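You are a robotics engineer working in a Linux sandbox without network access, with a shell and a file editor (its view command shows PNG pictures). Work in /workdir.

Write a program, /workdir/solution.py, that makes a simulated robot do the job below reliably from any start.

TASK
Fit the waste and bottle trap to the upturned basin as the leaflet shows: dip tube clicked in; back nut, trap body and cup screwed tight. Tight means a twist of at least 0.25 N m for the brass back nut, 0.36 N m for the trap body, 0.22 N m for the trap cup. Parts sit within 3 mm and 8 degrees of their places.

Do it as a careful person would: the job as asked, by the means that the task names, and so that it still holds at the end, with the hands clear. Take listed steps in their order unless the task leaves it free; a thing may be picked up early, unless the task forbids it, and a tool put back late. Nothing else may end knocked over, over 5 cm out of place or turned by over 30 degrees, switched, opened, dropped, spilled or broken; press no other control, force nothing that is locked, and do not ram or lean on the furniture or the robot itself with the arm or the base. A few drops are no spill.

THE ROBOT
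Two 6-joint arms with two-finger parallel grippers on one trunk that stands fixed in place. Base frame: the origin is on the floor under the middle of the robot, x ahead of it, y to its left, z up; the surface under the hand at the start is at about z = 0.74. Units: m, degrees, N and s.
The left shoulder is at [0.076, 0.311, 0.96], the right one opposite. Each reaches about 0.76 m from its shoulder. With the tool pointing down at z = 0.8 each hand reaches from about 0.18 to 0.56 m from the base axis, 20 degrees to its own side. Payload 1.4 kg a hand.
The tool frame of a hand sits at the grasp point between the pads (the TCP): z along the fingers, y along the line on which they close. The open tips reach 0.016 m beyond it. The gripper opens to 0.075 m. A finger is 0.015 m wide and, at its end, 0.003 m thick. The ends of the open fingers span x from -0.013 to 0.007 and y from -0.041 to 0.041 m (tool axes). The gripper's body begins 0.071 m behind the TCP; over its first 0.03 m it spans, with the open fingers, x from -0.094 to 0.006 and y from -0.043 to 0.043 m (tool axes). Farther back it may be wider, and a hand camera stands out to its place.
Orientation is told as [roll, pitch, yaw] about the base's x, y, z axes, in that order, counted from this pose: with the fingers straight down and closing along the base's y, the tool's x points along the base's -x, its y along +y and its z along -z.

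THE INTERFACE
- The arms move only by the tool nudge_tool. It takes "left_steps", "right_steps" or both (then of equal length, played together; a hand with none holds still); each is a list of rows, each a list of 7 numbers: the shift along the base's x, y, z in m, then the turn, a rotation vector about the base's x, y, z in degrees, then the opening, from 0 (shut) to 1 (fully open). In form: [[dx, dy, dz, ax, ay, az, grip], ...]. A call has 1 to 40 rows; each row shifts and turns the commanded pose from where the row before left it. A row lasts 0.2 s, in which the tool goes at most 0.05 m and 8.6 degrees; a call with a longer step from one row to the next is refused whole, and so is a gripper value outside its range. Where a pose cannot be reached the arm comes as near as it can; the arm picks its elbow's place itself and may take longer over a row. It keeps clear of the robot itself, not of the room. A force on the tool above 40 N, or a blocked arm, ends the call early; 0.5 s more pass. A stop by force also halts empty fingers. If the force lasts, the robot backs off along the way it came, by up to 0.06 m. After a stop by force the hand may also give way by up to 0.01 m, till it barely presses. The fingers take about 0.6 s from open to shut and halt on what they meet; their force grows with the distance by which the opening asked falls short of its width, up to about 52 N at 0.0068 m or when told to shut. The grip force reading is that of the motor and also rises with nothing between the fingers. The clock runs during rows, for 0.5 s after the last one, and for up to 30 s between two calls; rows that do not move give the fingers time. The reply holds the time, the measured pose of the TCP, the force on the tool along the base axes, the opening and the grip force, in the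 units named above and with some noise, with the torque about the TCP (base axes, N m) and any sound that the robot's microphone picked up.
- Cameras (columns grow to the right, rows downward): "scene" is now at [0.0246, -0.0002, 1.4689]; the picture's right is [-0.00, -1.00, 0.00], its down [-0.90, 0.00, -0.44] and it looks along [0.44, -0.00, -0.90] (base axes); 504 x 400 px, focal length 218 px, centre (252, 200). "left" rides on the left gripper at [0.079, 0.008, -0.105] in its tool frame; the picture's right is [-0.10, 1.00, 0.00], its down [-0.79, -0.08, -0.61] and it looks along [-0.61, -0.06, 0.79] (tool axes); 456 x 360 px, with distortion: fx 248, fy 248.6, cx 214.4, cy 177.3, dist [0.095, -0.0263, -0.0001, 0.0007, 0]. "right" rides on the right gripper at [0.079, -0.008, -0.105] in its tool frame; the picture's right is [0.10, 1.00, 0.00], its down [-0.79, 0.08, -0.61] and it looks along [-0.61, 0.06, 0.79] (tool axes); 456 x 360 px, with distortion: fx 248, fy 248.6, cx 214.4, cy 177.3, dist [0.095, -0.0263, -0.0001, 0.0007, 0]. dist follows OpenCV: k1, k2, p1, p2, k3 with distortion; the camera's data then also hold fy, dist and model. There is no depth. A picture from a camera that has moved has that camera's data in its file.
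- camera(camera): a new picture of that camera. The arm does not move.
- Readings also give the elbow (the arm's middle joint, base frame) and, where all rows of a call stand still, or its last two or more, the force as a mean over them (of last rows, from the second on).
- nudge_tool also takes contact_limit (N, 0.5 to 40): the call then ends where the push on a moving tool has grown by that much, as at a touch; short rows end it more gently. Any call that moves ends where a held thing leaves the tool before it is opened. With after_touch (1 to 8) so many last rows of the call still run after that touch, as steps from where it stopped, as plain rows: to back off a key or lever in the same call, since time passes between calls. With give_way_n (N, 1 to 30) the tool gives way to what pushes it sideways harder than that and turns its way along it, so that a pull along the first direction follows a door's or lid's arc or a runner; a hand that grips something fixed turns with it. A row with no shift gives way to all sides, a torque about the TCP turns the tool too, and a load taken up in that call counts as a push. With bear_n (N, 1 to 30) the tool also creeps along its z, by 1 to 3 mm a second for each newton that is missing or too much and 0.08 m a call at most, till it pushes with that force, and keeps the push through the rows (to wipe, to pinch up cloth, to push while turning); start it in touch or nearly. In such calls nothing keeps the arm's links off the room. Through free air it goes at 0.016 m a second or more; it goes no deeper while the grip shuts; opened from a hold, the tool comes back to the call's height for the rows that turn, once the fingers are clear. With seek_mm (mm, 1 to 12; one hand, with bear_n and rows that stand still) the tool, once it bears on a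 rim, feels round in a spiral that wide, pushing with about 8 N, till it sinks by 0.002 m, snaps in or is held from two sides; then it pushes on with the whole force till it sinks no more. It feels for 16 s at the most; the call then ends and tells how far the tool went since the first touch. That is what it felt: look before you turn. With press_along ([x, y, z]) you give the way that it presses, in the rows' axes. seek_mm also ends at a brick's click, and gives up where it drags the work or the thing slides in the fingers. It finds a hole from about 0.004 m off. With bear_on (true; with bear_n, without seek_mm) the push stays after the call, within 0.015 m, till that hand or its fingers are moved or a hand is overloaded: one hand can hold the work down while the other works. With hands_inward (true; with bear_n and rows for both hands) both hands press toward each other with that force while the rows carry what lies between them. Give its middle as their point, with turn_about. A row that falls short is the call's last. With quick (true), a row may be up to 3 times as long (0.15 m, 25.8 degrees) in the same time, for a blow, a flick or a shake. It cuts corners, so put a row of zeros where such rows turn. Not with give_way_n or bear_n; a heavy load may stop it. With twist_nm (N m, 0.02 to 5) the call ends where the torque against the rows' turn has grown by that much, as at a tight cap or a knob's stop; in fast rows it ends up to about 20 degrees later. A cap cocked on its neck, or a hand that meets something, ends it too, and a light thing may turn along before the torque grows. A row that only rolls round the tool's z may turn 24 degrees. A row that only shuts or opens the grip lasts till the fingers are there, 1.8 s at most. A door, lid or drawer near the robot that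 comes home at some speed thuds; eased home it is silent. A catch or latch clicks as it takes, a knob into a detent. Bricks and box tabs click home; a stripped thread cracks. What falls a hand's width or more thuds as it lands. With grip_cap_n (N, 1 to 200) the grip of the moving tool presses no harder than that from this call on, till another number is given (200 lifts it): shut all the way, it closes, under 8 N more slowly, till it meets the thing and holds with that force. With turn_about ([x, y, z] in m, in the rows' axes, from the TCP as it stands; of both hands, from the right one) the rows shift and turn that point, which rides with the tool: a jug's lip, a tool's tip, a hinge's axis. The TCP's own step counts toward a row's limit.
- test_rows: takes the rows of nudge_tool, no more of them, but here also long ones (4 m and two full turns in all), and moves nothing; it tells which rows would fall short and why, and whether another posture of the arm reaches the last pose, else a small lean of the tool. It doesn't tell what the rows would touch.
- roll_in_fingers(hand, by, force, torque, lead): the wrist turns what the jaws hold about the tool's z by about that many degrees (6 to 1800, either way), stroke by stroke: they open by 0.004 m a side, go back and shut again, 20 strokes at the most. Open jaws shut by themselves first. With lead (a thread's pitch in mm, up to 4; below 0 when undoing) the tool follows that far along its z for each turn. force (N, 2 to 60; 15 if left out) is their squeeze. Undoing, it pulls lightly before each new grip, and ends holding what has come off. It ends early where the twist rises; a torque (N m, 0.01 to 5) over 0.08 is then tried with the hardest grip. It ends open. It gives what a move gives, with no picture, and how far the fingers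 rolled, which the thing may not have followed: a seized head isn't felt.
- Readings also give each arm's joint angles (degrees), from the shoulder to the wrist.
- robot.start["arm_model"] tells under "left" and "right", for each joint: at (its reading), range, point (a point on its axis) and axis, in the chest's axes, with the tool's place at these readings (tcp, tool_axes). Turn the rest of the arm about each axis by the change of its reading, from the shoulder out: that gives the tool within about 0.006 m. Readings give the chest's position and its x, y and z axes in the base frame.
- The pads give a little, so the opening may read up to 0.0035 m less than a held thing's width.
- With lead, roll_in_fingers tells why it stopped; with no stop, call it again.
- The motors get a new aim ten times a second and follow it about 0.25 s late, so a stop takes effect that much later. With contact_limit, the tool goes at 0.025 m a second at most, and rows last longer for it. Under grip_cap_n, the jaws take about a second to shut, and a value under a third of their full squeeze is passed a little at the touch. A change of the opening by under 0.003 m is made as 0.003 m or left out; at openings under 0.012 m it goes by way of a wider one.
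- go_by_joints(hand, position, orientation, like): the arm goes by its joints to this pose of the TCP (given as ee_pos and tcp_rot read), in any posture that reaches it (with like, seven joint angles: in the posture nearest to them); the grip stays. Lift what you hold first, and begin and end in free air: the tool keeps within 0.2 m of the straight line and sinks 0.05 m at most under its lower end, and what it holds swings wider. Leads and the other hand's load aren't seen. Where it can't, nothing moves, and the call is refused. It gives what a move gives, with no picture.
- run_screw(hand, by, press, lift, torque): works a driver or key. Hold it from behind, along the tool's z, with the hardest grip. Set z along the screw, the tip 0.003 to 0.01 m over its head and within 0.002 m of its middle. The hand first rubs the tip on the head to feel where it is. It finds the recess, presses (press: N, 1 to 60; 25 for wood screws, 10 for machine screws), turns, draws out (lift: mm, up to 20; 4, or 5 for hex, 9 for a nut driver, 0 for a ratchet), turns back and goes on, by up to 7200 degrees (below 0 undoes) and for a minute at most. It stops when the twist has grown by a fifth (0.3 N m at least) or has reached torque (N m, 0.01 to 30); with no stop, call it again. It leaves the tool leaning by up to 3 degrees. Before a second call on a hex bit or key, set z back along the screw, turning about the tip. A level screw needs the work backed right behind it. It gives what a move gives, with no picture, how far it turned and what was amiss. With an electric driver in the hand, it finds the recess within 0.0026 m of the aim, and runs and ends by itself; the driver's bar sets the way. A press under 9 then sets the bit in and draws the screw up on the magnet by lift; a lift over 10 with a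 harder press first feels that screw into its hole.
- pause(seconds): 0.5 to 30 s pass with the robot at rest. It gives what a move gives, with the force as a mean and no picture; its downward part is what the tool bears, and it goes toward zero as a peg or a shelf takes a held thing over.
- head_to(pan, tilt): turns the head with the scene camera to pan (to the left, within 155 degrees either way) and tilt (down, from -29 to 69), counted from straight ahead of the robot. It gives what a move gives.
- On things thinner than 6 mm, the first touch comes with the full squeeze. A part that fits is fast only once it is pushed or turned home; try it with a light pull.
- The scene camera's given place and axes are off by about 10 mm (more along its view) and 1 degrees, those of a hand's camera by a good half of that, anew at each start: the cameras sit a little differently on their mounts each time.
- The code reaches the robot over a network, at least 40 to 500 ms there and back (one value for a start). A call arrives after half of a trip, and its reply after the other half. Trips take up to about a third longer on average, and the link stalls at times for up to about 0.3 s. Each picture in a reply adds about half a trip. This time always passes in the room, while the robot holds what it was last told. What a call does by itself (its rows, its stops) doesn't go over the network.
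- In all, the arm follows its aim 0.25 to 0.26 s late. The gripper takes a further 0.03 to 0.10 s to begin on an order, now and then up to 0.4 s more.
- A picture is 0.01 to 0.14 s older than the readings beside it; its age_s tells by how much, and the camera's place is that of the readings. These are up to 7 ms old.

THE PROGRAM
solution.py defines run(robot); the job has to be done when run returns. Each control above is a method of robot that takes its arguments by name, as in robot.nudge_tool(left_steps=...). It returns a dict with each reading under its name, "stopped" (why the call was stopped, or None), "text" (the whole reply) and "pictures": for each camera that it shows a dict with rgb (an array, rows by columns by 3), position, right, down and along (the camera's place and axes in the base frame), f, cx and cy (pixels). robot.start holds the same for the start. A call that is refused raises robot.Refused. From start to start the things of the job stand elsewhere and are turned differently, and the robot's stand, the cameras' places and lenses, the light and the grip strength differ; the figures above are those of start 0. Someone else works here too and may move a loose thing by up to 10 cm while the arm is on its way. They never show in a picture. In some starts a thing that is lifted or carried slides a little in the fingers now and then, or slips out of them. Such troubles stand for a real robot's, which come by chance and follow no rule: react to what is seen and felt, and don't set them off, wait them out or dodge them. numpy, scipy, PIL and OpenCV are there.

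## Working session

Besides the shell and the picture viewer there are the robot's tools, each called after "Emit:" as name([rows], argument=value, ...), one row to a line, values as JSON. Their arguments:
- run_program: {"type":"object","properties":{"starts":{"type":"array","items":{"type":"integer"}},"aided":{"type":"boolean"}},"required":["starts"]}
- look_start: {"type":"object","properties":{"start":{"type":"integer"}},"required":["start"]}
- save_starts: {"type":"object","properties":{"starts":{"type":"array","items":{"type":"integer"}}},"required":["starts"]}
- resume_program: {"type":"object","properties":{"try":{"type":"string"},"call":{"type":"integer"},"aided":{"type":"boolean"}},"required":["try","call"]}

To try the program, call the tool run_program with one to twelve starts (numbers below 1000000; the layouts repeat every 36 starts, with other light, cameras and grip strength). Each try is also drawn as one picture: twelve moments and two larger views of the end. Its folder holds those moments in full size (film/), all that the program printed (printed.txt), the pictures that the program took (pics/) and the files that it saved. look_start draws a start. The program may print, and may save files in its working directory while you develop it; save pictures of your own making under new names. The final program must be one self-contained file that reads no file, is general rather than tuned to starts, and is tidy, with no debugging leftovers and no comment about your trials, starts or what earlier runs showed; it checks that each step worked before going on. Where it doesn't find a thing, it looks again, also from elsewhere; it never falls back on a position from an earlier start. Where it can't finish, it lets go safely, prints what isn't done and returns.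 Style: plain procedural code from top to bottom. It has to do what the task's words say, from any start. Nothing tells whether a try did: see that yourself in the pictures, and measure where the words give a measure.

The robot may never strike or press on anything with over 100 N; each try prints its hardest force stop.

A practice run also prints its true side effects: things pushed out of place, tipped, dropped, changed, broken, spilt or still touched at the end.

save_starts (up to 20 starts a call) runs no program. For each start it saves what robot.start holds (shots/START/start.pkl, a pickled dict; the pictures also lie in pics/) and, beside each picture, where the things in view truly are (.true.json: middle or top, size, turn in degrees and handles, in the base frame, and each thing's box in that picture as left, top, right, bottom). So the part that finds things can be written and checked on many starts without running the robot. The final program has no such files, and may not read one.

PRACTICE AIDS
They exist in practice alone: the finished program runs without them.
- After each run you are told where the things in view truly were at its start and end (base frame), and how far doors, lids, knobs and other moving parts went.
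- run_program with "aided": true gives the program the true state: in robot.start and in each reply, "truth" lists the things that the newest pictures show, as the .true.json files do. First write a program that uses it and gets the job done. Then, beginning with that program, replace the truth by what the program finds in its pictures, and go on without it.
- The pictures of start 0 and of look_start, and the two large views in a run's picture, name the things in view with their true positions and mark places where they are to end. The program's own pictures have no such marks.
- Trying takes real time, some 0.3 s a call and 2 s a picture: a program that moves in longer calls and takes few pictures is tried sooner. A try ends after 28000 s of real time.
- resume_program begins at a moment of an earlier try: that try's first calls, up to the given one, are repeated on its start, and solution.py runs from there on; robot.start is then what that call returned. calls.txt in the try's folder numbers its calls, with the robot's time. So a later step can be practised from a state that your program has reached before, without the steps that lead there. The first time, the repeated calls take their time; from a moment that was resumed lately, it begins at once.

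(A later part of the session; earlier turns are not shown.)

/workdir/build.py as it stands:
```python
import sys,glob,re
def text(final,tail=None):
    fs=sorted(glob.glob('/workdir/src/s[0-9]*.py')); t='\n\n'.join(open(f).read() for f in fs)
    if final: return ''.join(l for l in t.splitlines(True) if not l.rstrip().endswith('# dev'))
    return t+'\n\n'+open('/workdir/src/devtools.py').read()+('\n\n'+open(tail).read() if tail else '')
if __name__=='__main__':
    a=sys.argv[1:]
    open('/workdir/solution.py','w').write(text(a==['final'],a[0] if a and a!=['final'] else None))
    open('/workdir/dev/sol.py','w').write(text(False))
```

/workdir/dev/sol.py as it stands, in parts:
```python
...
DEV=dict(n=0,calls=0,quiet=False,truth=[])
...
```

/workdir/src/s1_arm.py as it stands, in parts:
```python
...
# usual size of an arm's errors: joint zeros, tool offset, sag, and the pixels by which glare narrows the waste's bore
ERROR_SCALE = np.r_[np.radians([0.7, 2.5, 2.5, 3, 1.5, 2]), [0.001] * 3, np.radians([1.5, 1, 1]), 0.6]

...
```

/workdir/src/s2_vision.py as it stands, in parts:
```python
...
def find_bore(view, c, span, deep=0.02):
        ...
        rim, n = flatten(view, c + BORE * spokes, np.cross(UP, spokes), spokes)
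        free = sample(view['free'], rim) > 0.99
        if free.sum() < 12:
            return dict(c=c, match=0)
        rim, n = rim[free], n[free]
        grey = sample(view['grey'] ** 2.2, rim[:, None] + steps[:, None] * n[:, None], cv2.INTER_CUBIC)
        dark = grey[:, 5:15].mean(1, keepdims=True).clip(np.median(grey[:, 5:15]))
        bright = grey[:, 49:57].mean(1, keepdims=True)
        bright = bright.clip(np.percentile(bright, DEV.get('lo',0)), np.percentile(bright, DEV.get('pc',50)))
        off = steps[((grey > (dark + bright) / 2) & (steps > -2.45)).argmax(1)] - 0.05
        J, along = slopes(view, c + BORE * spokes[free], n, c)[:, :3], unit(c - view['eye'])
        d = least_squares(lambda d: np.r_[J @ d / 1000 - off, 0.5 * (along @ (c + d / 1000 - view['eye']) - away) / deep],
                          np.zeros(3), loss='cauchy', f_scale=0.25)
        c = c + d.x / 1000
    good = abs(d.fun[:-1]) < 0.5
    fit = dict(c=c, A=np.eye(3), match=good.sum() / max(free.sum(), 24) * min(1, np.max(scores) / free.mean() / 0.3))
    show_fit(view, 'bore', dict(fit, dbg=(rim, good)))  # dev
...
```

```bash
cd /workdir; python3 - <<'E'
import sys; sys.path.insert(0,'dev'); from ed import *
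sub('s2_vision.py',"bright.clip(np.percentile(bright, DEV.get('lo',0)), np.percentile(bright, DEV.get('pc',50)))","bright.clip(None, np.percentile(bright, 35))")
sub('s1_arm.py',"np.radians([1.5, 1, 1]), 0.6]","np.radians([1.5, 1, 1]), 0.25]")
E
python3 build.py; awk '/== nut/,0' runs/063_start5/log.txt | grep -v '^  waste' | cut -c1-140 | head -48
```

```text
== nut call 147 t378
 plan nut right cost 6/0 tilt 35 hd 10
  seen 56 nut 0.74 0.98 raw z 736.9 lean 1.1 [575.2 -356.6 739.9] {off -1 9 0 y90/31}
  seen 57 nut 0.72 0.98 raw z 738.3 lean 0.9 [576.6 -356.7 739.9] {off 1 9 0 y90/30}
  held 58 0.63 [-4.3 -0.1 2.5] tip 0.3 w 52.2 
  held 59 0.54 [3.1 0.1 2.8] tip 4.0 w 51.8 
 TROUBLE the nut has slid in the fingers
== retry nut call 158 t415
  held 60 0.56 [0.0 -0.0 -0.1] tip 0.1 w 51.8 
  held 61 0.60 [2.0 -0.0 1.0] tip 4.1 w 51.8 
 plan nut left cost 1/0 tilt 25 hd -24
  seen 62 nut 0.68 0.99 raw z 742.1 lean 1.6 [339.6 -43.1 740.0] {off -1 -3 1 y135/76}
  seen 63 nut 0.71 0.98 raw z 741.7 lean 1.4 [339.8 -42.4 739.9] {off -1 -2 0 y135/76}
  bad width 0.0577
 TROUBLE the fingers missed the nut
== retry nut call 176 t470
 plan nut left cost 1/0 tilt 25 hd -23
  seen 64 nut 0.67 0.99 raw z 743.3 lean 1.7 [342.5 -44.3 740.0] {off 1 -4 1 y133/74}
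  seen 65 nut 0.68 0.98 raw z 741.8 lean 1.3 [341.5 -43.2 739.8] {off -1 -3 0 y133/74}
  bad width 0.0577
 TROUBLE the fingers missed the nut
== retry nut call 186 t493
 plan nut left cost 1/0 tilt 25 hd -25
  seen 66 nut 0.70 0.99 raw z 743.2 lean 1.6 [343.8 -44.4 740.0] {off -0 -3 1 y132/73}
  seen 67 nut 0.69 0.98 raw z 741.9 lean 1.2 [342.7 -43.2 739.8] {off -1 -2 0 y132/73}
  bad width 0.0577
 TROUBLE the fingers missed the nut
== retry nut call 196 t516
 plan nut left cost 1/0 tilt 25 hd -26
  seen 68 nut 0.67 0.99 raw z 742.9 lean 1.5 [344.8 -44.8 740.0] {off -0 -3 1 y130/71}
  seen 69 nut 0.71 0.98 raw z 742.0 lean 1.6 [343.6 -43.9 739.9] {off -1 -2 0 y130/71}
  bad width 0.0581
 TROUBLE the fingers missed the nut
== retry nut call 206 t540
 plan nut left cost 1/0 tilt 25 hd -28
  seen 70 nut 0.67 0.99 raw z 743.1 lean 1.2 [344.8 -44.2 740.0] {off -0 -2 1 y130/71}
  seen 71 nut 0.71 0.98 raw z 741.8 lean 1.4 [343.9 -43.5 739.9] {off -1 -2 0 y130/71}
  bad width 0.0577
 TROUBLE the fingers missed the nut
== retry nut call 216 t563
 plan nut left cost 1/0 tilt 25 hd -28
  seen 72 nut 0.67 0.98 raw z 743.2 lean 1.2 [345.9 -44.9 740.0] {off -0 -3 1 y129/69}
  seen 73 nut 0.68 0.98 raw z 741.8 lean 1.0 [344.4 -44.0 739.8] {off -2 -2 0 y129/69}
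  bad width 0.0577
 TROUBLE the fingers missed the nut
== retry nut call 227 t591
 plan nut left cost 1/0 tilt 25 hd -30
  seen 74 nut 0.73 0.98 raw z 742.8 lean 1.1 [346.1 -44.3 740.0] {off -1 -2 1 y127/68}
```

```bash
cd /workdir; awk '/== nut/,0' runs/063_start6/log.txt | grep -v '^  waste' | grep -Ev '^== retry|^ plan|^  seen' | cut -c1-130 | head -42; echo; awk '/== nut/,0' runs/063_start3/log.txt | grep -Ev '^== retry|^ plan|^  seen' | cut -c1-130 | head -40
```

```text
== nut call 144 t344
   !! c149 left hand out of reach, approached as far as the arm can: row 3 (row 3: the arm would meet the robot's body; short by 0
   !! c151 left hand out of reach, approached as far as the arm can: row 1 (row 1: the arm would meet the robot's body; short by 0
    OFF [-1.1 -0.3 -3.4] [ 0.2 -0.4  0.6 -1.4  1.1  1.4]
  bad width 0.058
 TROUBLE the fingers missed the nut
   !! c168 left hand out of reach, approached as far as the arm can: row 4 (row 4: the arm would meet the robot's body; short by 0
   !! c169 left hand out of reach, approached as far as the arm can: row 5 (row 5: the arm would meet the robot's body; short by 0
   !! c170 left hand out of reach, approached as far as the arm can: row 1 (row 1: the arm would meet the robot's body; short by 0
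   !! c171 left hand out of reach, approached as far as the arm can: row 1 (row 1: the arm would meet the robot's body; short by 0
    OFF [5.3 3.0 -2.1] [ 0.8 -1.4  1.4 -1.4  1.4  1.4]
  bad width 0.058
 TROUBLE the fingers missed the nut
  bad width 0.058
 TROUBLE the fingers missed the nut
  bad width 0.0576
 TROUBLE the fingers missed the nut
   !! c214 left hand out of reach, approached as far as the arm can: row 4 (row 4: the arm would meet the robot's body; short by 0
   !! c215 left hand out of reach, approached as far as the arm can: row 2 (row 2: the arm would meet the robot's body; short by 0
  held 66 0.54 [1.8 0.2 -3.1] tip 0.7 w 52.0 
  held 67 0.58 [-0.2 -0.0 0.3] tip 0.1 w 52.0 
    spy 68 lined {-1 -1 882 t0 y-31} foot 876.9
    spy 69 on -1.5 {-3 0 860 t2 y-43} foot 851.9
    spy 70 turned {0 0 859 t0 y-108} foot 851.2
  held 71 0.42 [1.3 -0.2 0.7] tip 1.3 w 52.0 
    pulled up 5.3
 TROUBLE the nut did not catch its thread
   !! c240 stopped in row 4 (left hand): the held thing left the tool
  held 72 0.21 [-6.0 11.8 -16.1] tip 22.5 w 36.8 unseen
 TROUBLE the nut slipped out of the fingers
 find again nut
  nothing 73 at [468.1 143.5 847.5] 0.39 0.59 False (np.float32(0.58414745), np.float32(0.25308228))
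  nothing 74 at [468.1 143.5 847.5] 0.40 0.60 False (np.float32(0.8028681), np.float32(-0.34573174))
  nothing 75 at [468.1 143.5 847.5] 0.32 0.60 False (np.float32(0.29885578), np.float32(0.043923378))
  nothing 76 at [460.8 146.9 740.0] 0.45 0.60 False None
  nothing 77 at [468.1 143.5 804.0] 0.84 0.60 False None
  nothing 79 at [644.0 144.0 740.0] 0.05 -0.14 False None
  nothing 80 at [468.1 143.5 804.0] 0.84 0.60 False (np.float32(0.2716205), np.float32(-0.48206806))
  nothing 81 at [640.0 -332.0 740.0] 0.16 -0.32 False None
  nothing 82 at [428.0 -440.0 740.0] 0.15 -1.44 False None
  nothing 83 at [796.0 -312.0 740.0] 0.12 0.37 False None
   way score -0.024

== nut call 135 t385
   way score -0.005
  held 50 0.64 [-0.1 -0.2 1.5] tip 0.4 w 52.1 
  held 51 0.65 [0.6 -0.1 -0.7] tip 0.5 w 52.1 
  waste 51 right 0.71 [434.0 -23.3 872.1] b 0.30
    spy 52 lined {-4 4 878 t1 y-32} foot 875.0
    spy 53 on 0.0 {0 0 860 t0 y-44} foot 853.6
    spy 54 turned {0 0 859 t0 y-109} foot 852.8
  held 55 0.57 [-0.9 0.0 0.8] tip 0.6 w 52.1 
    pulled up 3.3
 screwing nut 0.0 right tilt 15 from 101 to -18
  bad width 0.058
  bad width 0.058
  bad width 0.058
   !! c204 stopped in row 4 (right hand): twist
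    twist free 0.11 0.01 0.05 0.02 -0.02 0.04 0.00
    sight 66 0.61 [0.5 -2.4 2.0] z 850.0 {0 0 855 t0 y13} [-0.1 -0.2 -0.  -0.2 -0.1  0.8]
  bad width 0.0582
  bad width 0.058
    sight 69 0.59 [0.4 -2.3 1.9] z 849.2 {0 0 855 t0 y-107} [-0.1 -0.1  0.3 -0.5 -0.   1.2]
  bad width 0.058
    sight 72 0.56 [0.6 -2.6 2.0] z 847.6 {0 0 853 t0 y14} [-0.  -0.2  0.2 -0.4  0.   1.3]
    sight 73 0.61 [0.4 -2.4 1.9] z 846.8 {0 0 852 t0 y-107} [-0.1 -0.  -0.1 -0.3 -0.   1.3]
    sight 74 0.59 [0.5 -2.5 2.0] z 846.0 {0 0 851 t0 y134} [-0.1 -0.2  0.4 -0.7 -0.   1.3]
  bad width 0.058
    sight 75 0.61 [0.5 -2.7 2.3] z 846.0 {0 0 851 t0 y133} [-0.1 -0.2  0.3 -0.6 -0.1  1.3]
  bad width 0.0582
    sight 76 0.68 [0.5 -2.8 2.2] z 846.0 {0 0 851 t0 y133} [-0.1 -0.3  0.5 -0.8 -0.2  1.2]
   !! c274 stopped in row 7 (right hand): twist
    twist free 0.10 0.03 0.04 0.00 0.02 0.03 0.04
    sight 78 0.64 [0.5 -2.5 2.2] z 845.2 {0 0 851 t0 y15} [-0.1 -0.3  0.3 -0.8  0.   1.4]
  bad width 0.058
    sight 79 0.66 [0.4 -2.3 2.1] z 845.2 {0 0 851 t0 y18} [-0.2 -0.4  0.5 -0.8 -0.   1.4]
  bad width 0.058
  bad width 0.0582
  bad width 0.058
 TROUBLE the fingers keep missing the nut
 screwing nut 0.0 right tilt 15 from 101 to -18
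    sight 82 0.56 [0.5 -1.7 2.6] z 845.2 {0 0 851 t0 y18} [-0.1 -0.4  0.8 -1.1 -0.1  1.4]
    sight 83 0.61 [0.9 -2.8 2.5] z 845.2 {0 0 851 t0 y18} [-0.1 -0.2  0.3 -0.5 -0.1  1.4]
```

```bash
cd /workdir/dev; python3 f3.py 063
```

```text
rubber n15 true [-0.4 -1.4] [2.3 1.6] state err [0.7 1.3 1.3] [1.8 1.6 1.6] look2 [ 5.  -0.4 -3.6] [5.2 0.4 4. ] [7. 8.]
collar n 6 true [1.  2.1] [1.7 2.2] state err [-1.2 -2.1  1.4] [1.5 1.8 1.6] look2 [-1.7  0.1  2. ] [11.3  2.   5. ] [6. 6.]
white  n 6 true [0. 0.] [0.6 1.9] state err [-0. -0.  2.] [0.8 2.1 1.7] look2 [-0.6 -0.1  0.9] [0.5 0.5 0.5] [ 6. 10.]
nut    n 5 true [-0.1  2.1] [0.8 2.6] state err [-0.4 -1.6  1.4] [0.8 1.9 0.7] look2 [ 0.5  0.  -0.4] [2.6 0.9 2.2] [6. 7.]
red    n 4 true [ 3.3 -1. ] [2.9 1.5] state err [-3.2  1.1  4. ] [2.9 1.6 1.8] look2 [-0.4 -0.3  0.4] [1.2 0.5 1.6] [5. 5.]
body   n 3 true [0.5 1. ] [0.3 0.8] state err [-0.7 -0.9  3.2] [0.3 0.3 0.4] look2 [ 0.8 -0.8 -2.3] [6.5 2.7 8.7] [6. 6.]
tube   n 7 true [-2.2  0.8] [2.  1.8] state err [ 2.2 -0.7 -0.6] [1.6 1.5 1.2] look2 [ 0.5 -0.2 -1. ] [1.7 0.5 0.7] [7. 7.]
blue   n 6 true [-2.6 -0.5] [1.7 1.1] state err [ 2.   0.7 -0.7] [2.1 0.8 1.4] look2 [ 1.8  0.2 -2. ] [2.  0.5 0.9] [8. 6.]
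cup    n 3 true [-0.5  0.1] [0.6 0.2] state err [-0.4  0.1  2.5] [0.5 0.8 1.5] look2 [-0.2  0.2  0.5] [0.3 0.4 0.9] [6. 6.]
```

```bash
cd /workdir; awk '/== red/,0' runs/063_start3/log.txt | grep -Ev '^== retry|^ plan|^  seen' | cut -c1-130 | head -24; echo; awk '/== body/,/== blue/' runs/063_start1/log.txt | grep -Ev '^== retry|^ plan|^  seen|viewpoint' | cut -c1-120 | head -56
```

```text
== red call 330 t1001
  held 89 0.54 [2.9 0.9 -4.1] tip 11.6 w 23.0 
  held 90 0.46 [-0.8 -0.4 1.6] tip 0.3 w 23.0 
  waste 90 left 0.85 [434.0 -24.0 872.0] b 0.17
    spy 91 lined {6 -2 877 t9 y-26} foot 881.9
    spy 92 red {8 -3 871 t12 y-26} foot 870.0
  waste 93 left 0.81 [432.2 -24.9 871.9] b 0.19
 seated red 93 False 0.25 [7.9 1.1 -4.7] lean 0.5 {20 4 865 t46 y-22} None
  waste 94 left 0.35 [432.2 -24.9 871.9] b 0.19
 seated red 94 False 0.18 [0.7 2.0 1.5] lean 1.5 {20 4 865 t46 y-22} None
  waste 95 left 0.75 [432.1 -26.0 872.4] b 0.18
 seated red 95 False 0.13 [1.6 0.2 -1.2] lean 1.8 {20 4 865 t46 y-22} None
  waste 96 left 0.81 [432.2 -25.0 872.0] b 0.19
 seated red 96 False 0.13 [6.1 1.5 -3.6] lean 0.2 {20 4 865 t46 y-22} None
  waste 97 left 0.35 [432.2 -25.0 872.0] b 0.19
 seated red 97 False 0.21 [1.1 -0.2 -0.6] lean 1.4 {20 4 865 t46 y-22} None
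  waste 98 left 0.77 [432.3 -25.8 872.3] b 0.19
 seated red 98 False 0.14 [-0.7 0.8 -1.3] lean 0.4 {20 4 865 t46 y-22} None
 find again red
  nothing 99 at [432.3 -25.8 872.6] 0.18 1.00 False None
  nothing 100 at [432.3 -25.8 872.6] 0.30 1.00 False None
  nothing 101 at [432.3 -25.8 872.6] 0.19 1.00 False None
  nothing 102 at [432.1 -26.0 740.0] 0.30 1.00 False None
  nothing 103 at [432.3 -25.8 804.3] 0.01 1.00 False None

== body call 391 t1295
  held 95 0.64 [0.1 0.9 -0.0] tip 1.0 w 50.7 
  held 96 0.57 [-0.1 0.0 0.2] tip 0.3 w 50.7 
  bad width 0.0576
 TROUBLE the fingers missed the body
  held 101 0.68 [2.9 0.5 -6.1] tip 0.6 w 51.0 
  held 102 0.64 [-0.0 0.1 -0.2] tip 0.3 w 51.0 
  waste 102 left 1.00 [515.3 50.6 871.9] b 0.32
    spy 103 lined {-12 7 906 t1 y150} foot 874.5
    spy 104 on 3.4 {-11 9 903 t0 y138} foot 870.8
    spy 105 turned {3 14 903 t0 y74} foot 868.7
  held 106 0.65 [-0.2 0.2 0.4] tip 0.3 w 51.0 
    pulled up 2.0
 screwing body 7.2 left tilt 30 from 11 to -58
    sight 107 0.67 [-1.9 -2.3 2.0] z 868.0 {3 14 903 t0 y74} [-0.1 -0.5  0.3 -0.8  0.2  0.8]
    sight 108 0.72 [-1.9 -1.0 3.2] z 868.0 {3 14 903 t0 y74} [ 0.  -0.3  0.8 -0.7  0.1  0.6]
    sight 109 0.71 [-3.2 -0.4 2.4] z 867.5 {14 1 903 t0 y4} [-0.  -0.3  0.7 -0.8  0.1  0.5]
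    sight 110 0.72 [-3.5 -0.7 2.5] z 867.1 {6 -13 902 t0 y-65} [ 0.  -0.4  1.  -0.8  0.1  0.5]
    sight 111 0.64 [-3.1 -0.1 2.4] z 866.6 {-11 -10 902 t0 y-135} [ 0.2 -0.4  0.8 -0.8  0.2  0.6]
    sight 112 0.64 [-3.8 -0.7 2.6] z 866.1 {-13 6 901 t0 y156} [ 0.1 -0.4  0.7 -0.8  0.2  0.6]
    sight 113 0.75 [-3.3 -0.7 2.5] z 865.7 {0 14 901 t0 y87} [ 0.  -0.5  0.8 -0.7  0.2  0.5]
    sight 114 0.75 [-3.0 -0.5 2.2] z 865.2 {14 4 900 t0 y17} [-0.  -0.3  0.5 -0.5  0.1  0.5]
    sight 115 0.69 [-2.9 -0.1 1.8] z 864.8 {9 -11 900 t0 y-51} [ 0.  -0.3  0.6 -0.7  0.1  0.5]
    sight 116 0.64 [-2.9 -0.2 2.0] z 864.3 {-7 -12 899 t0 y-121} [-0.  -0.5  1.  -0.9  0.1  0.5]
    sight 117 0.63 [-1.5 2.3 2.0] z 863.8 {-14 3 899 t0 y170} [-0.1 -0.5  1.  -0.9  0.2  0.7]
    sight 118 0.64 [-3.0 -0.6 2.1] z 863.8 {-14 3 899 t0 y170} [-0.1 -0.4  0.5 -0.5  0.2  0.7]
    sight 119 0.72 [-2.9 -0.5 1.8] z 863.4 {-2 14 899 t0 y101} [-0.1 -0.5  0.6 -0.5  0.3  0.8]
    sight 120 0.68 [-2.6 -0.1 1.9] z 862.9 {13 8 898 t0 y32} [-0.1 -0.2  0.4 -0.5  0.3  0.8]
    sight 121 0.70 [-2.5 -0.5 1.7] z 862.4 {12 -8 898 t0 y-38} [-0.  -0.5  0.8 -0.7  0.4  0.9]
   !! c560 stopped in row 7 (left hand): twist
    twist free 0.17 0.44 0.57 0.67
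  tight after 1199 z 859.9 free 0.16 0.20 0.18 0.18 0.18 0.17 0.18 0.12 0.16 0.18 0.18 0.16 0.14 0.14 0.16 0.18 0.14
 seated body 127 True 0.77 [-3.8 -1.8 0.4] lean 0.7 {11 -9 895 t0 y-41} 
== tube call 568 t1905
  held 130 0.54 [-1.0 0.4 -0.1] tip 0.7 w 31.2 
  held 131 0.64 [-0.5 0.2 0.4] tip 0.3 w 31.2 
   way score -0.007
  held 134 0.84 [-0.2 -0.4 -0.4] tip 0.5 w 31.2 
  held 135 0.85 [0.2 0.1 0.2] tip 0.9 w 31.2 
  stack 135 0.72 [-1.2 -0.9 -1.3] lean 0.7
    spy 136 lined {-3 1 930 t1 y161} foot 887.0
    lowered, held up 8.9 w 31.2
 TROUBLE the tube does not go down
  held 137 0.84 [2.0 0.5 -1.8] tip 1.7 w 31.2 
  held 138 0.78 [0.1 -0.0 -0.1] tip 0.1 w 31.2 
  stack 138 0.81 [0.8 1.3 -5.4] lean 1.2
    spy 139 lined {-2 3 930 t0 y161} foot 887.4
    lowered, held up 9.3 w 31.2
 TROUBLE the tube does not go down
  held 140 0.85 [1.2 0.2 -1.2] tip 1.2 w 31.2 
  held 141 0.77 [0.1 -0.0 -0.2] tip 0.0 w 31.2 
  stack 141 0.81 [3.4 -1.1 -3.5] lean 1.0
    spy 142 lined {-4 4 930 t0 y161} foot 888.2
    lowered, held up 11.0 w 31.2
 TROUBLE the tube does not go down
  held 143 0.83 [0.5 0.1 -0.4] tip 0.5 w 31.2 
```

```bash
cd /workdir; awk '/== nut/,/== red/' runs/063_start28/log.txt | grep -Ev '^== retry|^ plan|^  seen|viewpoint|spy|held' | cut -c1-170 | tail -8; grep -h -E 'twist free|tight after' runs/06[03]*/log.txt | cut -c1-150 | head -40; grep -n "" runs/063_start28/calls.txt | sed -n '243,250p' | cut -c1-220
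```

```text
    sight 71 0.65 [0.8 -2.4 2.2] z 846.0 {0 0 851 t0 y75} [ 0.  -0.1 -0.2  0.1 -0.   0.2]
  bad width 0.058
  bad width 0.058
    twist free 0.12 0.89
  tight after 1433 z 845.1 free 0.13 0.11 0.12 0.11 0.11 0.12 0.12 0.12 0.15 0.11 0.11 1.01
  waste 75 right 1.00 [421.8 -4.1 871.8] b 0.50
 seated nut 75 True 0.51 [-0.9 -1.2 1.4] lean 1.1 {0 0 850 t0 y-147} 
== red call 259 t775
    twist free 0.10 0.16 0.42 0.47 0.63
  tight after 1379 z 844.4 free 0.10 0.12 0.10 0.08 0.08 0.08 0.08 0.10 0.09 0.14 0.13
    twist free 0.11 0.02 0.05 0.03 0.04 0.01 0.02
    twist free 0.11 0.36 0.65
  tight after 1202 z 859.1 free 0.12 0.13 0.15 0.11 0.11 0.12 0.07 0.11 0.11
    twist free 0.14 0.22 0.51
  tight after 1383 z 844.8 free 0.11 0.11 0.16 0.12 0.15 0.13 0.12 0.10 0.09 0.16 0.09 0.13 0.14 0.13 0.14 0.16 0.17 0.16 0.18 0.13 0.15 0.15 0.16
    twist free 0.17 0.44 0.57 0.67
  tight after 1199 z 859.9 free 0.16 0.20 0.18 0.18 0.18 0.17 0.18 0.12 0.16 0.18 0.18 0.16 0.14 0.14 0.16 0.18 0.14
    twist free 0.13 0.27 0.46
  tight after 1010 z 923.5 free 0.10 0.11 0.08 0.13 0.14 0.13 0.11 0.15 0.14 0.13 0.16 0.12
    twist free 0.12 0.89
  tight after 1433 z 845.1 free 0.13 0.11 0.12 0.11 0.11 0.12 0.12 0.12 0.15 0.11 0.11 1.01
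    twist free 0.15 0.23 0.46 0.62
  tight after 1191 z 860.7 free 0.13 0.13 0.12 0.12 0.16 0.16 0.18 0.16 0.16 0.15
    twist free 0.12 0.17 0.30 0.47
  tight after 1014 z 922.2 free 0.12 0.09 0.11 0.14 0.15 0.10 0.13 0.12 0.12
    twist free 0.11 0.01 0.05 0.02 -0.02 0.04 0.00
    twist free 0.10 0.03 0.04 0.00 0.02 0.03 0.04
    twist free 0.10 0.45 0.53
  tight after 67 z 845.0 free
    twist free 0.12 0.29 0.51
  tight after 1380 z 844.7 free 0.09 0.18 0.12 0.12 0.11 0.14 0.13 0.13 0.13 0.12 0.08
    twist free 0.16 0.22 0.48 0.63
  tight after 1192 z 860.7 free 0.18 0.11 0.18 0.16 0.14 0.16 0.18 0.13 0.11
    twist free 0.12 0.30 0.36 0.51
  tight after 1013 z 922.8 free 0.07 0.12 0.07 0.13 0.10 0.16 0.15 0.14 0.13 0.12
243:243 730.6 s camera
244:244 733.5 s nudge_tool
245:245 735.5 s nudge_tool
246:246 740.1 s nudge_tool
247:247 740.1 s camera
248:248 743.0 s nudge_tool
249:249 744.6 s nudge_tool
250:250 749.2 s nudge_tool
```

```bash
cd /workdir; cat dev/t5.py | cut -c1-200; for r in 067 068; do echo "-- $r"; cut -c1-140 runs/${r}*/log.txt | tail -22; done
```

```text
def run(robot):
    import traceback
    try:
        restore(robot,'063_start7',462); DEV.update(spy=True)
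        key='blue'; hand='left'; hd=83; tilt=35; tips=-0.005
        for rel in (.036,.037,.038,.039,.041,.045):
            DEV['quiet']=True
            S['grip'][hand]=1.0
            c=S['things'][key][0]; p,R=pinch_pose(key,c,hd,tilt,tips)
            if apart(pose(hand)[0],p)>0.05: move_to(hand,p+UP*0.045,R); sight(look(hand),key,0.03)
            c=S['things'][key][0]; p,R=pinch_pose(key,c,hd,tilt,tips)
            go(hand,p+UP*0.03,R)
            b=stroke(hand,p+UP*0.015,R,p); sight(look(hand),key,0.02)
            c=S['things'][key][0]; p,R=pinch_pose(key,c,hd,tilt,tips)
            come_to(hand,p,R,p,0.009,0.6*b,0.001)
            DEV['quiet']=False
            out=[]
            def snap(pic=True):
                if pic: v=look(hand); t=tr('blue'); out.append('%d t%d'%(t['centre'][2]*1e3,t['tilt']))
                out.append('h%.0f w%.1f |'%((pose(hand)[0][2]-p[2])*1e3,width(hand)*1e3))
            set_grip(hand,.033,15,6)
            go(hand,p+UP*0.02,R,step=0.007); snap()
            set_grip(hand,rel,15,3); snap()
            send(hand,[],rest=20); snap()
            go(hand,p+UP*0.05,R,step=0.01); snap()
            say(rel,*out)
            if tr('blue')['centre'][2]>0.76: go(hand,p+UP*0.005,R)
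            set_grip(hand,OPEN)
    except Exception as e:
        say('EXC',repr(e),*[f'{f.name}:{f.lineno}' for f in traceback.extract_tb(e.__traceback__)[1:]])
-- 067
  held 3 0.86 [-2.7 0.3 2.2] tip 2.7 w 31.6 
    viewpoint [-20.0 0.0 24.0] hidden 0.00 slant 53
  held 4 0.75 [-0.4 0.1 0.8] tip 0.1 w 31.6 
  stack 4 0.75 [-3.8 -0.3 2.9] lean 0.5
under 0
== aimed call 476 t1512
    spy 5 lined {3 -5 960 t2 y155} foot 959.5
    spy 6 w31.6 up 0.2 {2 -4 958 t2 y154} foot 957.8
    spy 7 w31.6 up 1.9 {2 -4 958 t1 y153} foot 957.6
    spy 8 w31.6 up 3.5 {2 -5 958 t1 y152} foot 957.3
    spy 9 w31.6 up 3.6 {2 -5 957 t1 y151} foot 955.3
    spy 10 w31.6 up 5.3 {5 -6 957 t2 y150} foot 955.1
    spy 11 w31.6 up 7.1 {5 -7 957 t2 y149} foot 954.9
    spy 12 w31.6 up 11.0 {5 -7 958 t1 y148} foot 956.9
    spy 13 w33.2 up 0.9 {-3 -5 929 t22 y129} foot 944.7
-- 068
0.036 777 t0 h21 w31.2 | 756 t0 h21 w36.4 | 756 t0 h22 w36.4 | 756 t0 h52 w36.4 |
0.037 778 t0 h22 w31.6 | 756 t0 h23 w36.8 | 756 t0 h24 w36.8 | 756 t0 h53 w36.8 |
0.038 778 t0 h22 w31.6 | 756 t0 h23 w38.4 | 756 t0 h23 w38.4 | 756 t0 h51 w38.4 |
0.039 780 t0 h23 w31.2 | 756 t0 h24 w39.2 | 756 t0 h25 w39.2 | 756 t0 h53 w39.2 |
0.041 779 t0 h22 w31.2 | 756 t0 h22 w41.2 | 756 t0 h23 w41.2 | 756 t0 h52 w41.2 |
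0.045 778 t0 h23 w31.6 | 756 t0 h23 w45.6 | 756 t0 h24 w45.6 | 756 t0 h52 w45.6 |
```

```bash
cd /workdir; for r in 065 066; do echo "-- $r"; cut -c1-150 runs/${r}*/log.txt | tail -12; done; grep -n "set_grip\|for .* in" runs/066*/solution.py | tail -8 | cut -c1-170
```

```text
-- 065
35 70 -0.005 0.033 0.036 3:[439 268 756] t0 h53 w31.2 f0.0 4:[439 268 756] t0 h53 w36.4 f0.2 5:[439 268 756] t0 h47 w36.4 f0.0
35 70 -0.005 0.033 0.037 8:[462 276 754] t166 h53 w34.0 f0.1 9:[462 276 754] t166 h54 w36.8 f0.1 10:[462 276 754] t166 h49 w36.8 f0.1
35 70 -0.005 0.033 0.038 13:[463 275 753] t166 h53 w33.2 f0.2 14:[463 275 753] t166 h54 w38.4 f0.1 15:[463 275 753] t166 h49 w38.4 f0.0
20 70 -0.005 0.033 0.04 18:[468 274 752] t166 h54 w34.4 f0.1 19:[468 274 752] t166 h55 w40.4 f0.0 20:[468 274 752] t166 h48 w40.4 f0.0
35 70 -0.003 0.033 0.037 23:[473 273 751] t166 h52 w33.2 f0.1 24:[473 273 751] t166 h52 w37.2 f0.0 25:[473 273 751] t166 h51 w37.2 f0.1
35 70 -0.005 0.034 0.043 28:[487 268 751] t166 h51 w33.2 f0.1 29:[487 268 751] t166 h52 w43.2 f0.1 30:[487 268 751] t166 h49 w43.2 f0.1
-- 066
35 -0.005 0.035 15 6 0 h-1 w34.0 f1.4 | [436 267 778] t0 h22 w34.0 f0.4 |
35 -0.005 0.033 15 6 0 h-2 w32.4 f1.0 | [435 267 778] t0 h21 w32.4 f2.0 |
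35 -0.003 0.038 15 6 0 h-1 w36.8 f0.0 | [433 268 756] t0 h22 w36.4 f0.0 |
35 -0.003 0.035 15 6 0 h-1 w35.2 f0.6 | [431 269 774] t1 h22 w35.2 f1.1 |
35 -0.003 0.033 15 6 0 h-1 w32.0 f1.1 | [426 270 776] t0 h22 w32.0 f1.6 |
35 -0.001 0.033 15 6 0 h-2 w32.0 f2.1 | [428 268 777] t0 h20 w32.0 f1.6 |
35 -0.005 0.038 200 6 0 h-0 w38.0 f0.7 | [427 269 756] t0 h23 w38.0 f0.0 |
35 -0.005 0.038 4 16 0 h-0 w38.4 f0.6 | [424 269 756] t0 h23 w38.4 f0.0 |
35 -0.005 0.038 15 6 -0.005 h-2 w36.8 f1.6 | [422 269 756] t0 h21 w36.8 f0.2 |
35 -0.005 0.038 15 6 0.005 h-2 w36.0 f0.1 | [422 269 756] t0 h23 w36.4 f0.0 |
35 -0.005 0.043 15 6 0 h-2 w42.4 f0.9 | [421 268 756] t0 h23 w42.4 f0.1 |
10 -0.005 0.038 15 6 0 h-2 w36.8 f0.3 | [420 268 773] t0 h20 w36.8 f0.3 |
2109:    s,d=pickle.load(open(sorted(glob.glob('/workdir/runs/%s*/state_%d.pkl'%(run,call)))[-1],'rb')); S.update(s,robot=robot); S.setdefault('sent',{h:forward(h,q) for 
2112:    d=pickle.load(open(sorted(glob.glob('/workdir/runs/%s*/v%03d.pkl'%(run,n)))[-1],'rb')); S.update({k:v for k,v in d['state'].items() if v is not None}); DEV['trut
2119:    return '' if t is None else '{off %s y%d/%d}'%(' '.join('%.0f'%x for x in (m-t['centre'])*1e3),t['yaw'],yaw_of(A[:,2 if is_lying(A) else 0]))
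2130:    for fn in sorted(glob.glob('/workdir/runs/%s*/%s.pkl'%(run,name))):
2143:        for tilt,tips,sq,cap,rows,dx in [(35,-.005,.038,15,6,0),(35,-.005,.038,15,25,0),(35,-.005,.035,15,6,0),(35,-.005,.033,15,6,0),(35,-.003,.038,15,6,0),(35,-.00
2158:            set_grip(hand,sq,cap,rows); snap(False)
2162:            set_grip(hand,OPEN)
2164:        say('EXC',repr(e),*[f'{f.name}:{f.lineno}' for f in traceback.extract_tb(e.__traceback__)[1:]])
```

```bash
cd /workdir; python3 - <<'E'
import re,glob,numpy as np,collections
D=collections.defaultdict(list)
for R in sorted(glob.glob('runs/06[03]*')):
    L=open(R+'/log.txt').read().split('\n'); seen=set(); row=[]
    for a,b in zip(L,L[1:]):
        m=re.match(r'  seen \d+ (?:first |second )?(\w+) ([\d.]+) [\d.]+ raw z ([\d.]+) lean ([\d.]+) \[\S+ \S+ (\S+)\]',a)
        if m and not b.startswith('  seen') and not b.startswith(' plan') and not b.startswith('==') and float(m[4])<20:
            e=float(m[3])-float(m[5]); 
            if (m[1],round(e)) not in seen: D[m[1]].append((e,float(m[2]))); row.append('%s %.1f'%(m[1][:3],e))
            seen.add((m[1],round(e)))
    print(R[5:],' '.join(row))
for k,v in D.items(): v=np.array(v); print(k,len(v),v.mean(0).round(2),v.std(0).round(2))
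E
```

```text
060_start35 rub 0.3 col -0.8 whi 0.5 nut 0.0 red -1.1 bod 1.1 tub -1.0 tub 0.9 blu 0.1
063_start1 rub 0.3 col -0.7 rub 2.1 whi -0.2 nut 0.5 red 1.9 bod 4.2 tub -0.2 tub 1.2 blu 0.7 blu 0.5 blu 1.6 cup 2.9
063_start28 rub -0.2 col -1.2 whi -0.5 nut 0.6 red -0.9 red -1.6 bod 1.9 tub 0.4 blu -0.5 cup 1.8
063_start3 rub -1.2 col -2.3 rub 0.0 whi -0.9 nut -1.1 red -2.4 red 26.2 red 26.8 red 19.4 red 20.3
063_start5 rub -1.1 col 0.5 rub -0.2 whi -1.0 nut -1.6 nut 1.8
063_start6 rub 0.2 col -1.5 rub 11.9 whi -1.3 nut 0.0 nut 1.2 nut 1.5
063_start7 rub 2.3 col -0.2 rub -1.0 whi -0.2 nut -0.9 red -1.9 bod 1.5 tub 1.0 blu -0.6 blu -0.4 cup 0.5
rubber 12 [1.12 0.77] [3.42 0.04]
collar 7 [-0.89  0.6 ] [0.84 0.04]
white 7 [-0.51  0.67] [0.56 0.05]
nut 10 [0.2  0.69] [1.08 0.04]
red 10 [8.67 0.47] [12.08  0.1 ]
body 4 [2.18 0.69] [1.2  0.03]
tube 6 [0.38 0.66] [0.77 0.07]
blue 7 [0.2 0.7] [0.74 0.05]
cup 3 [1.73 0.74] [0.98 0.01]
```

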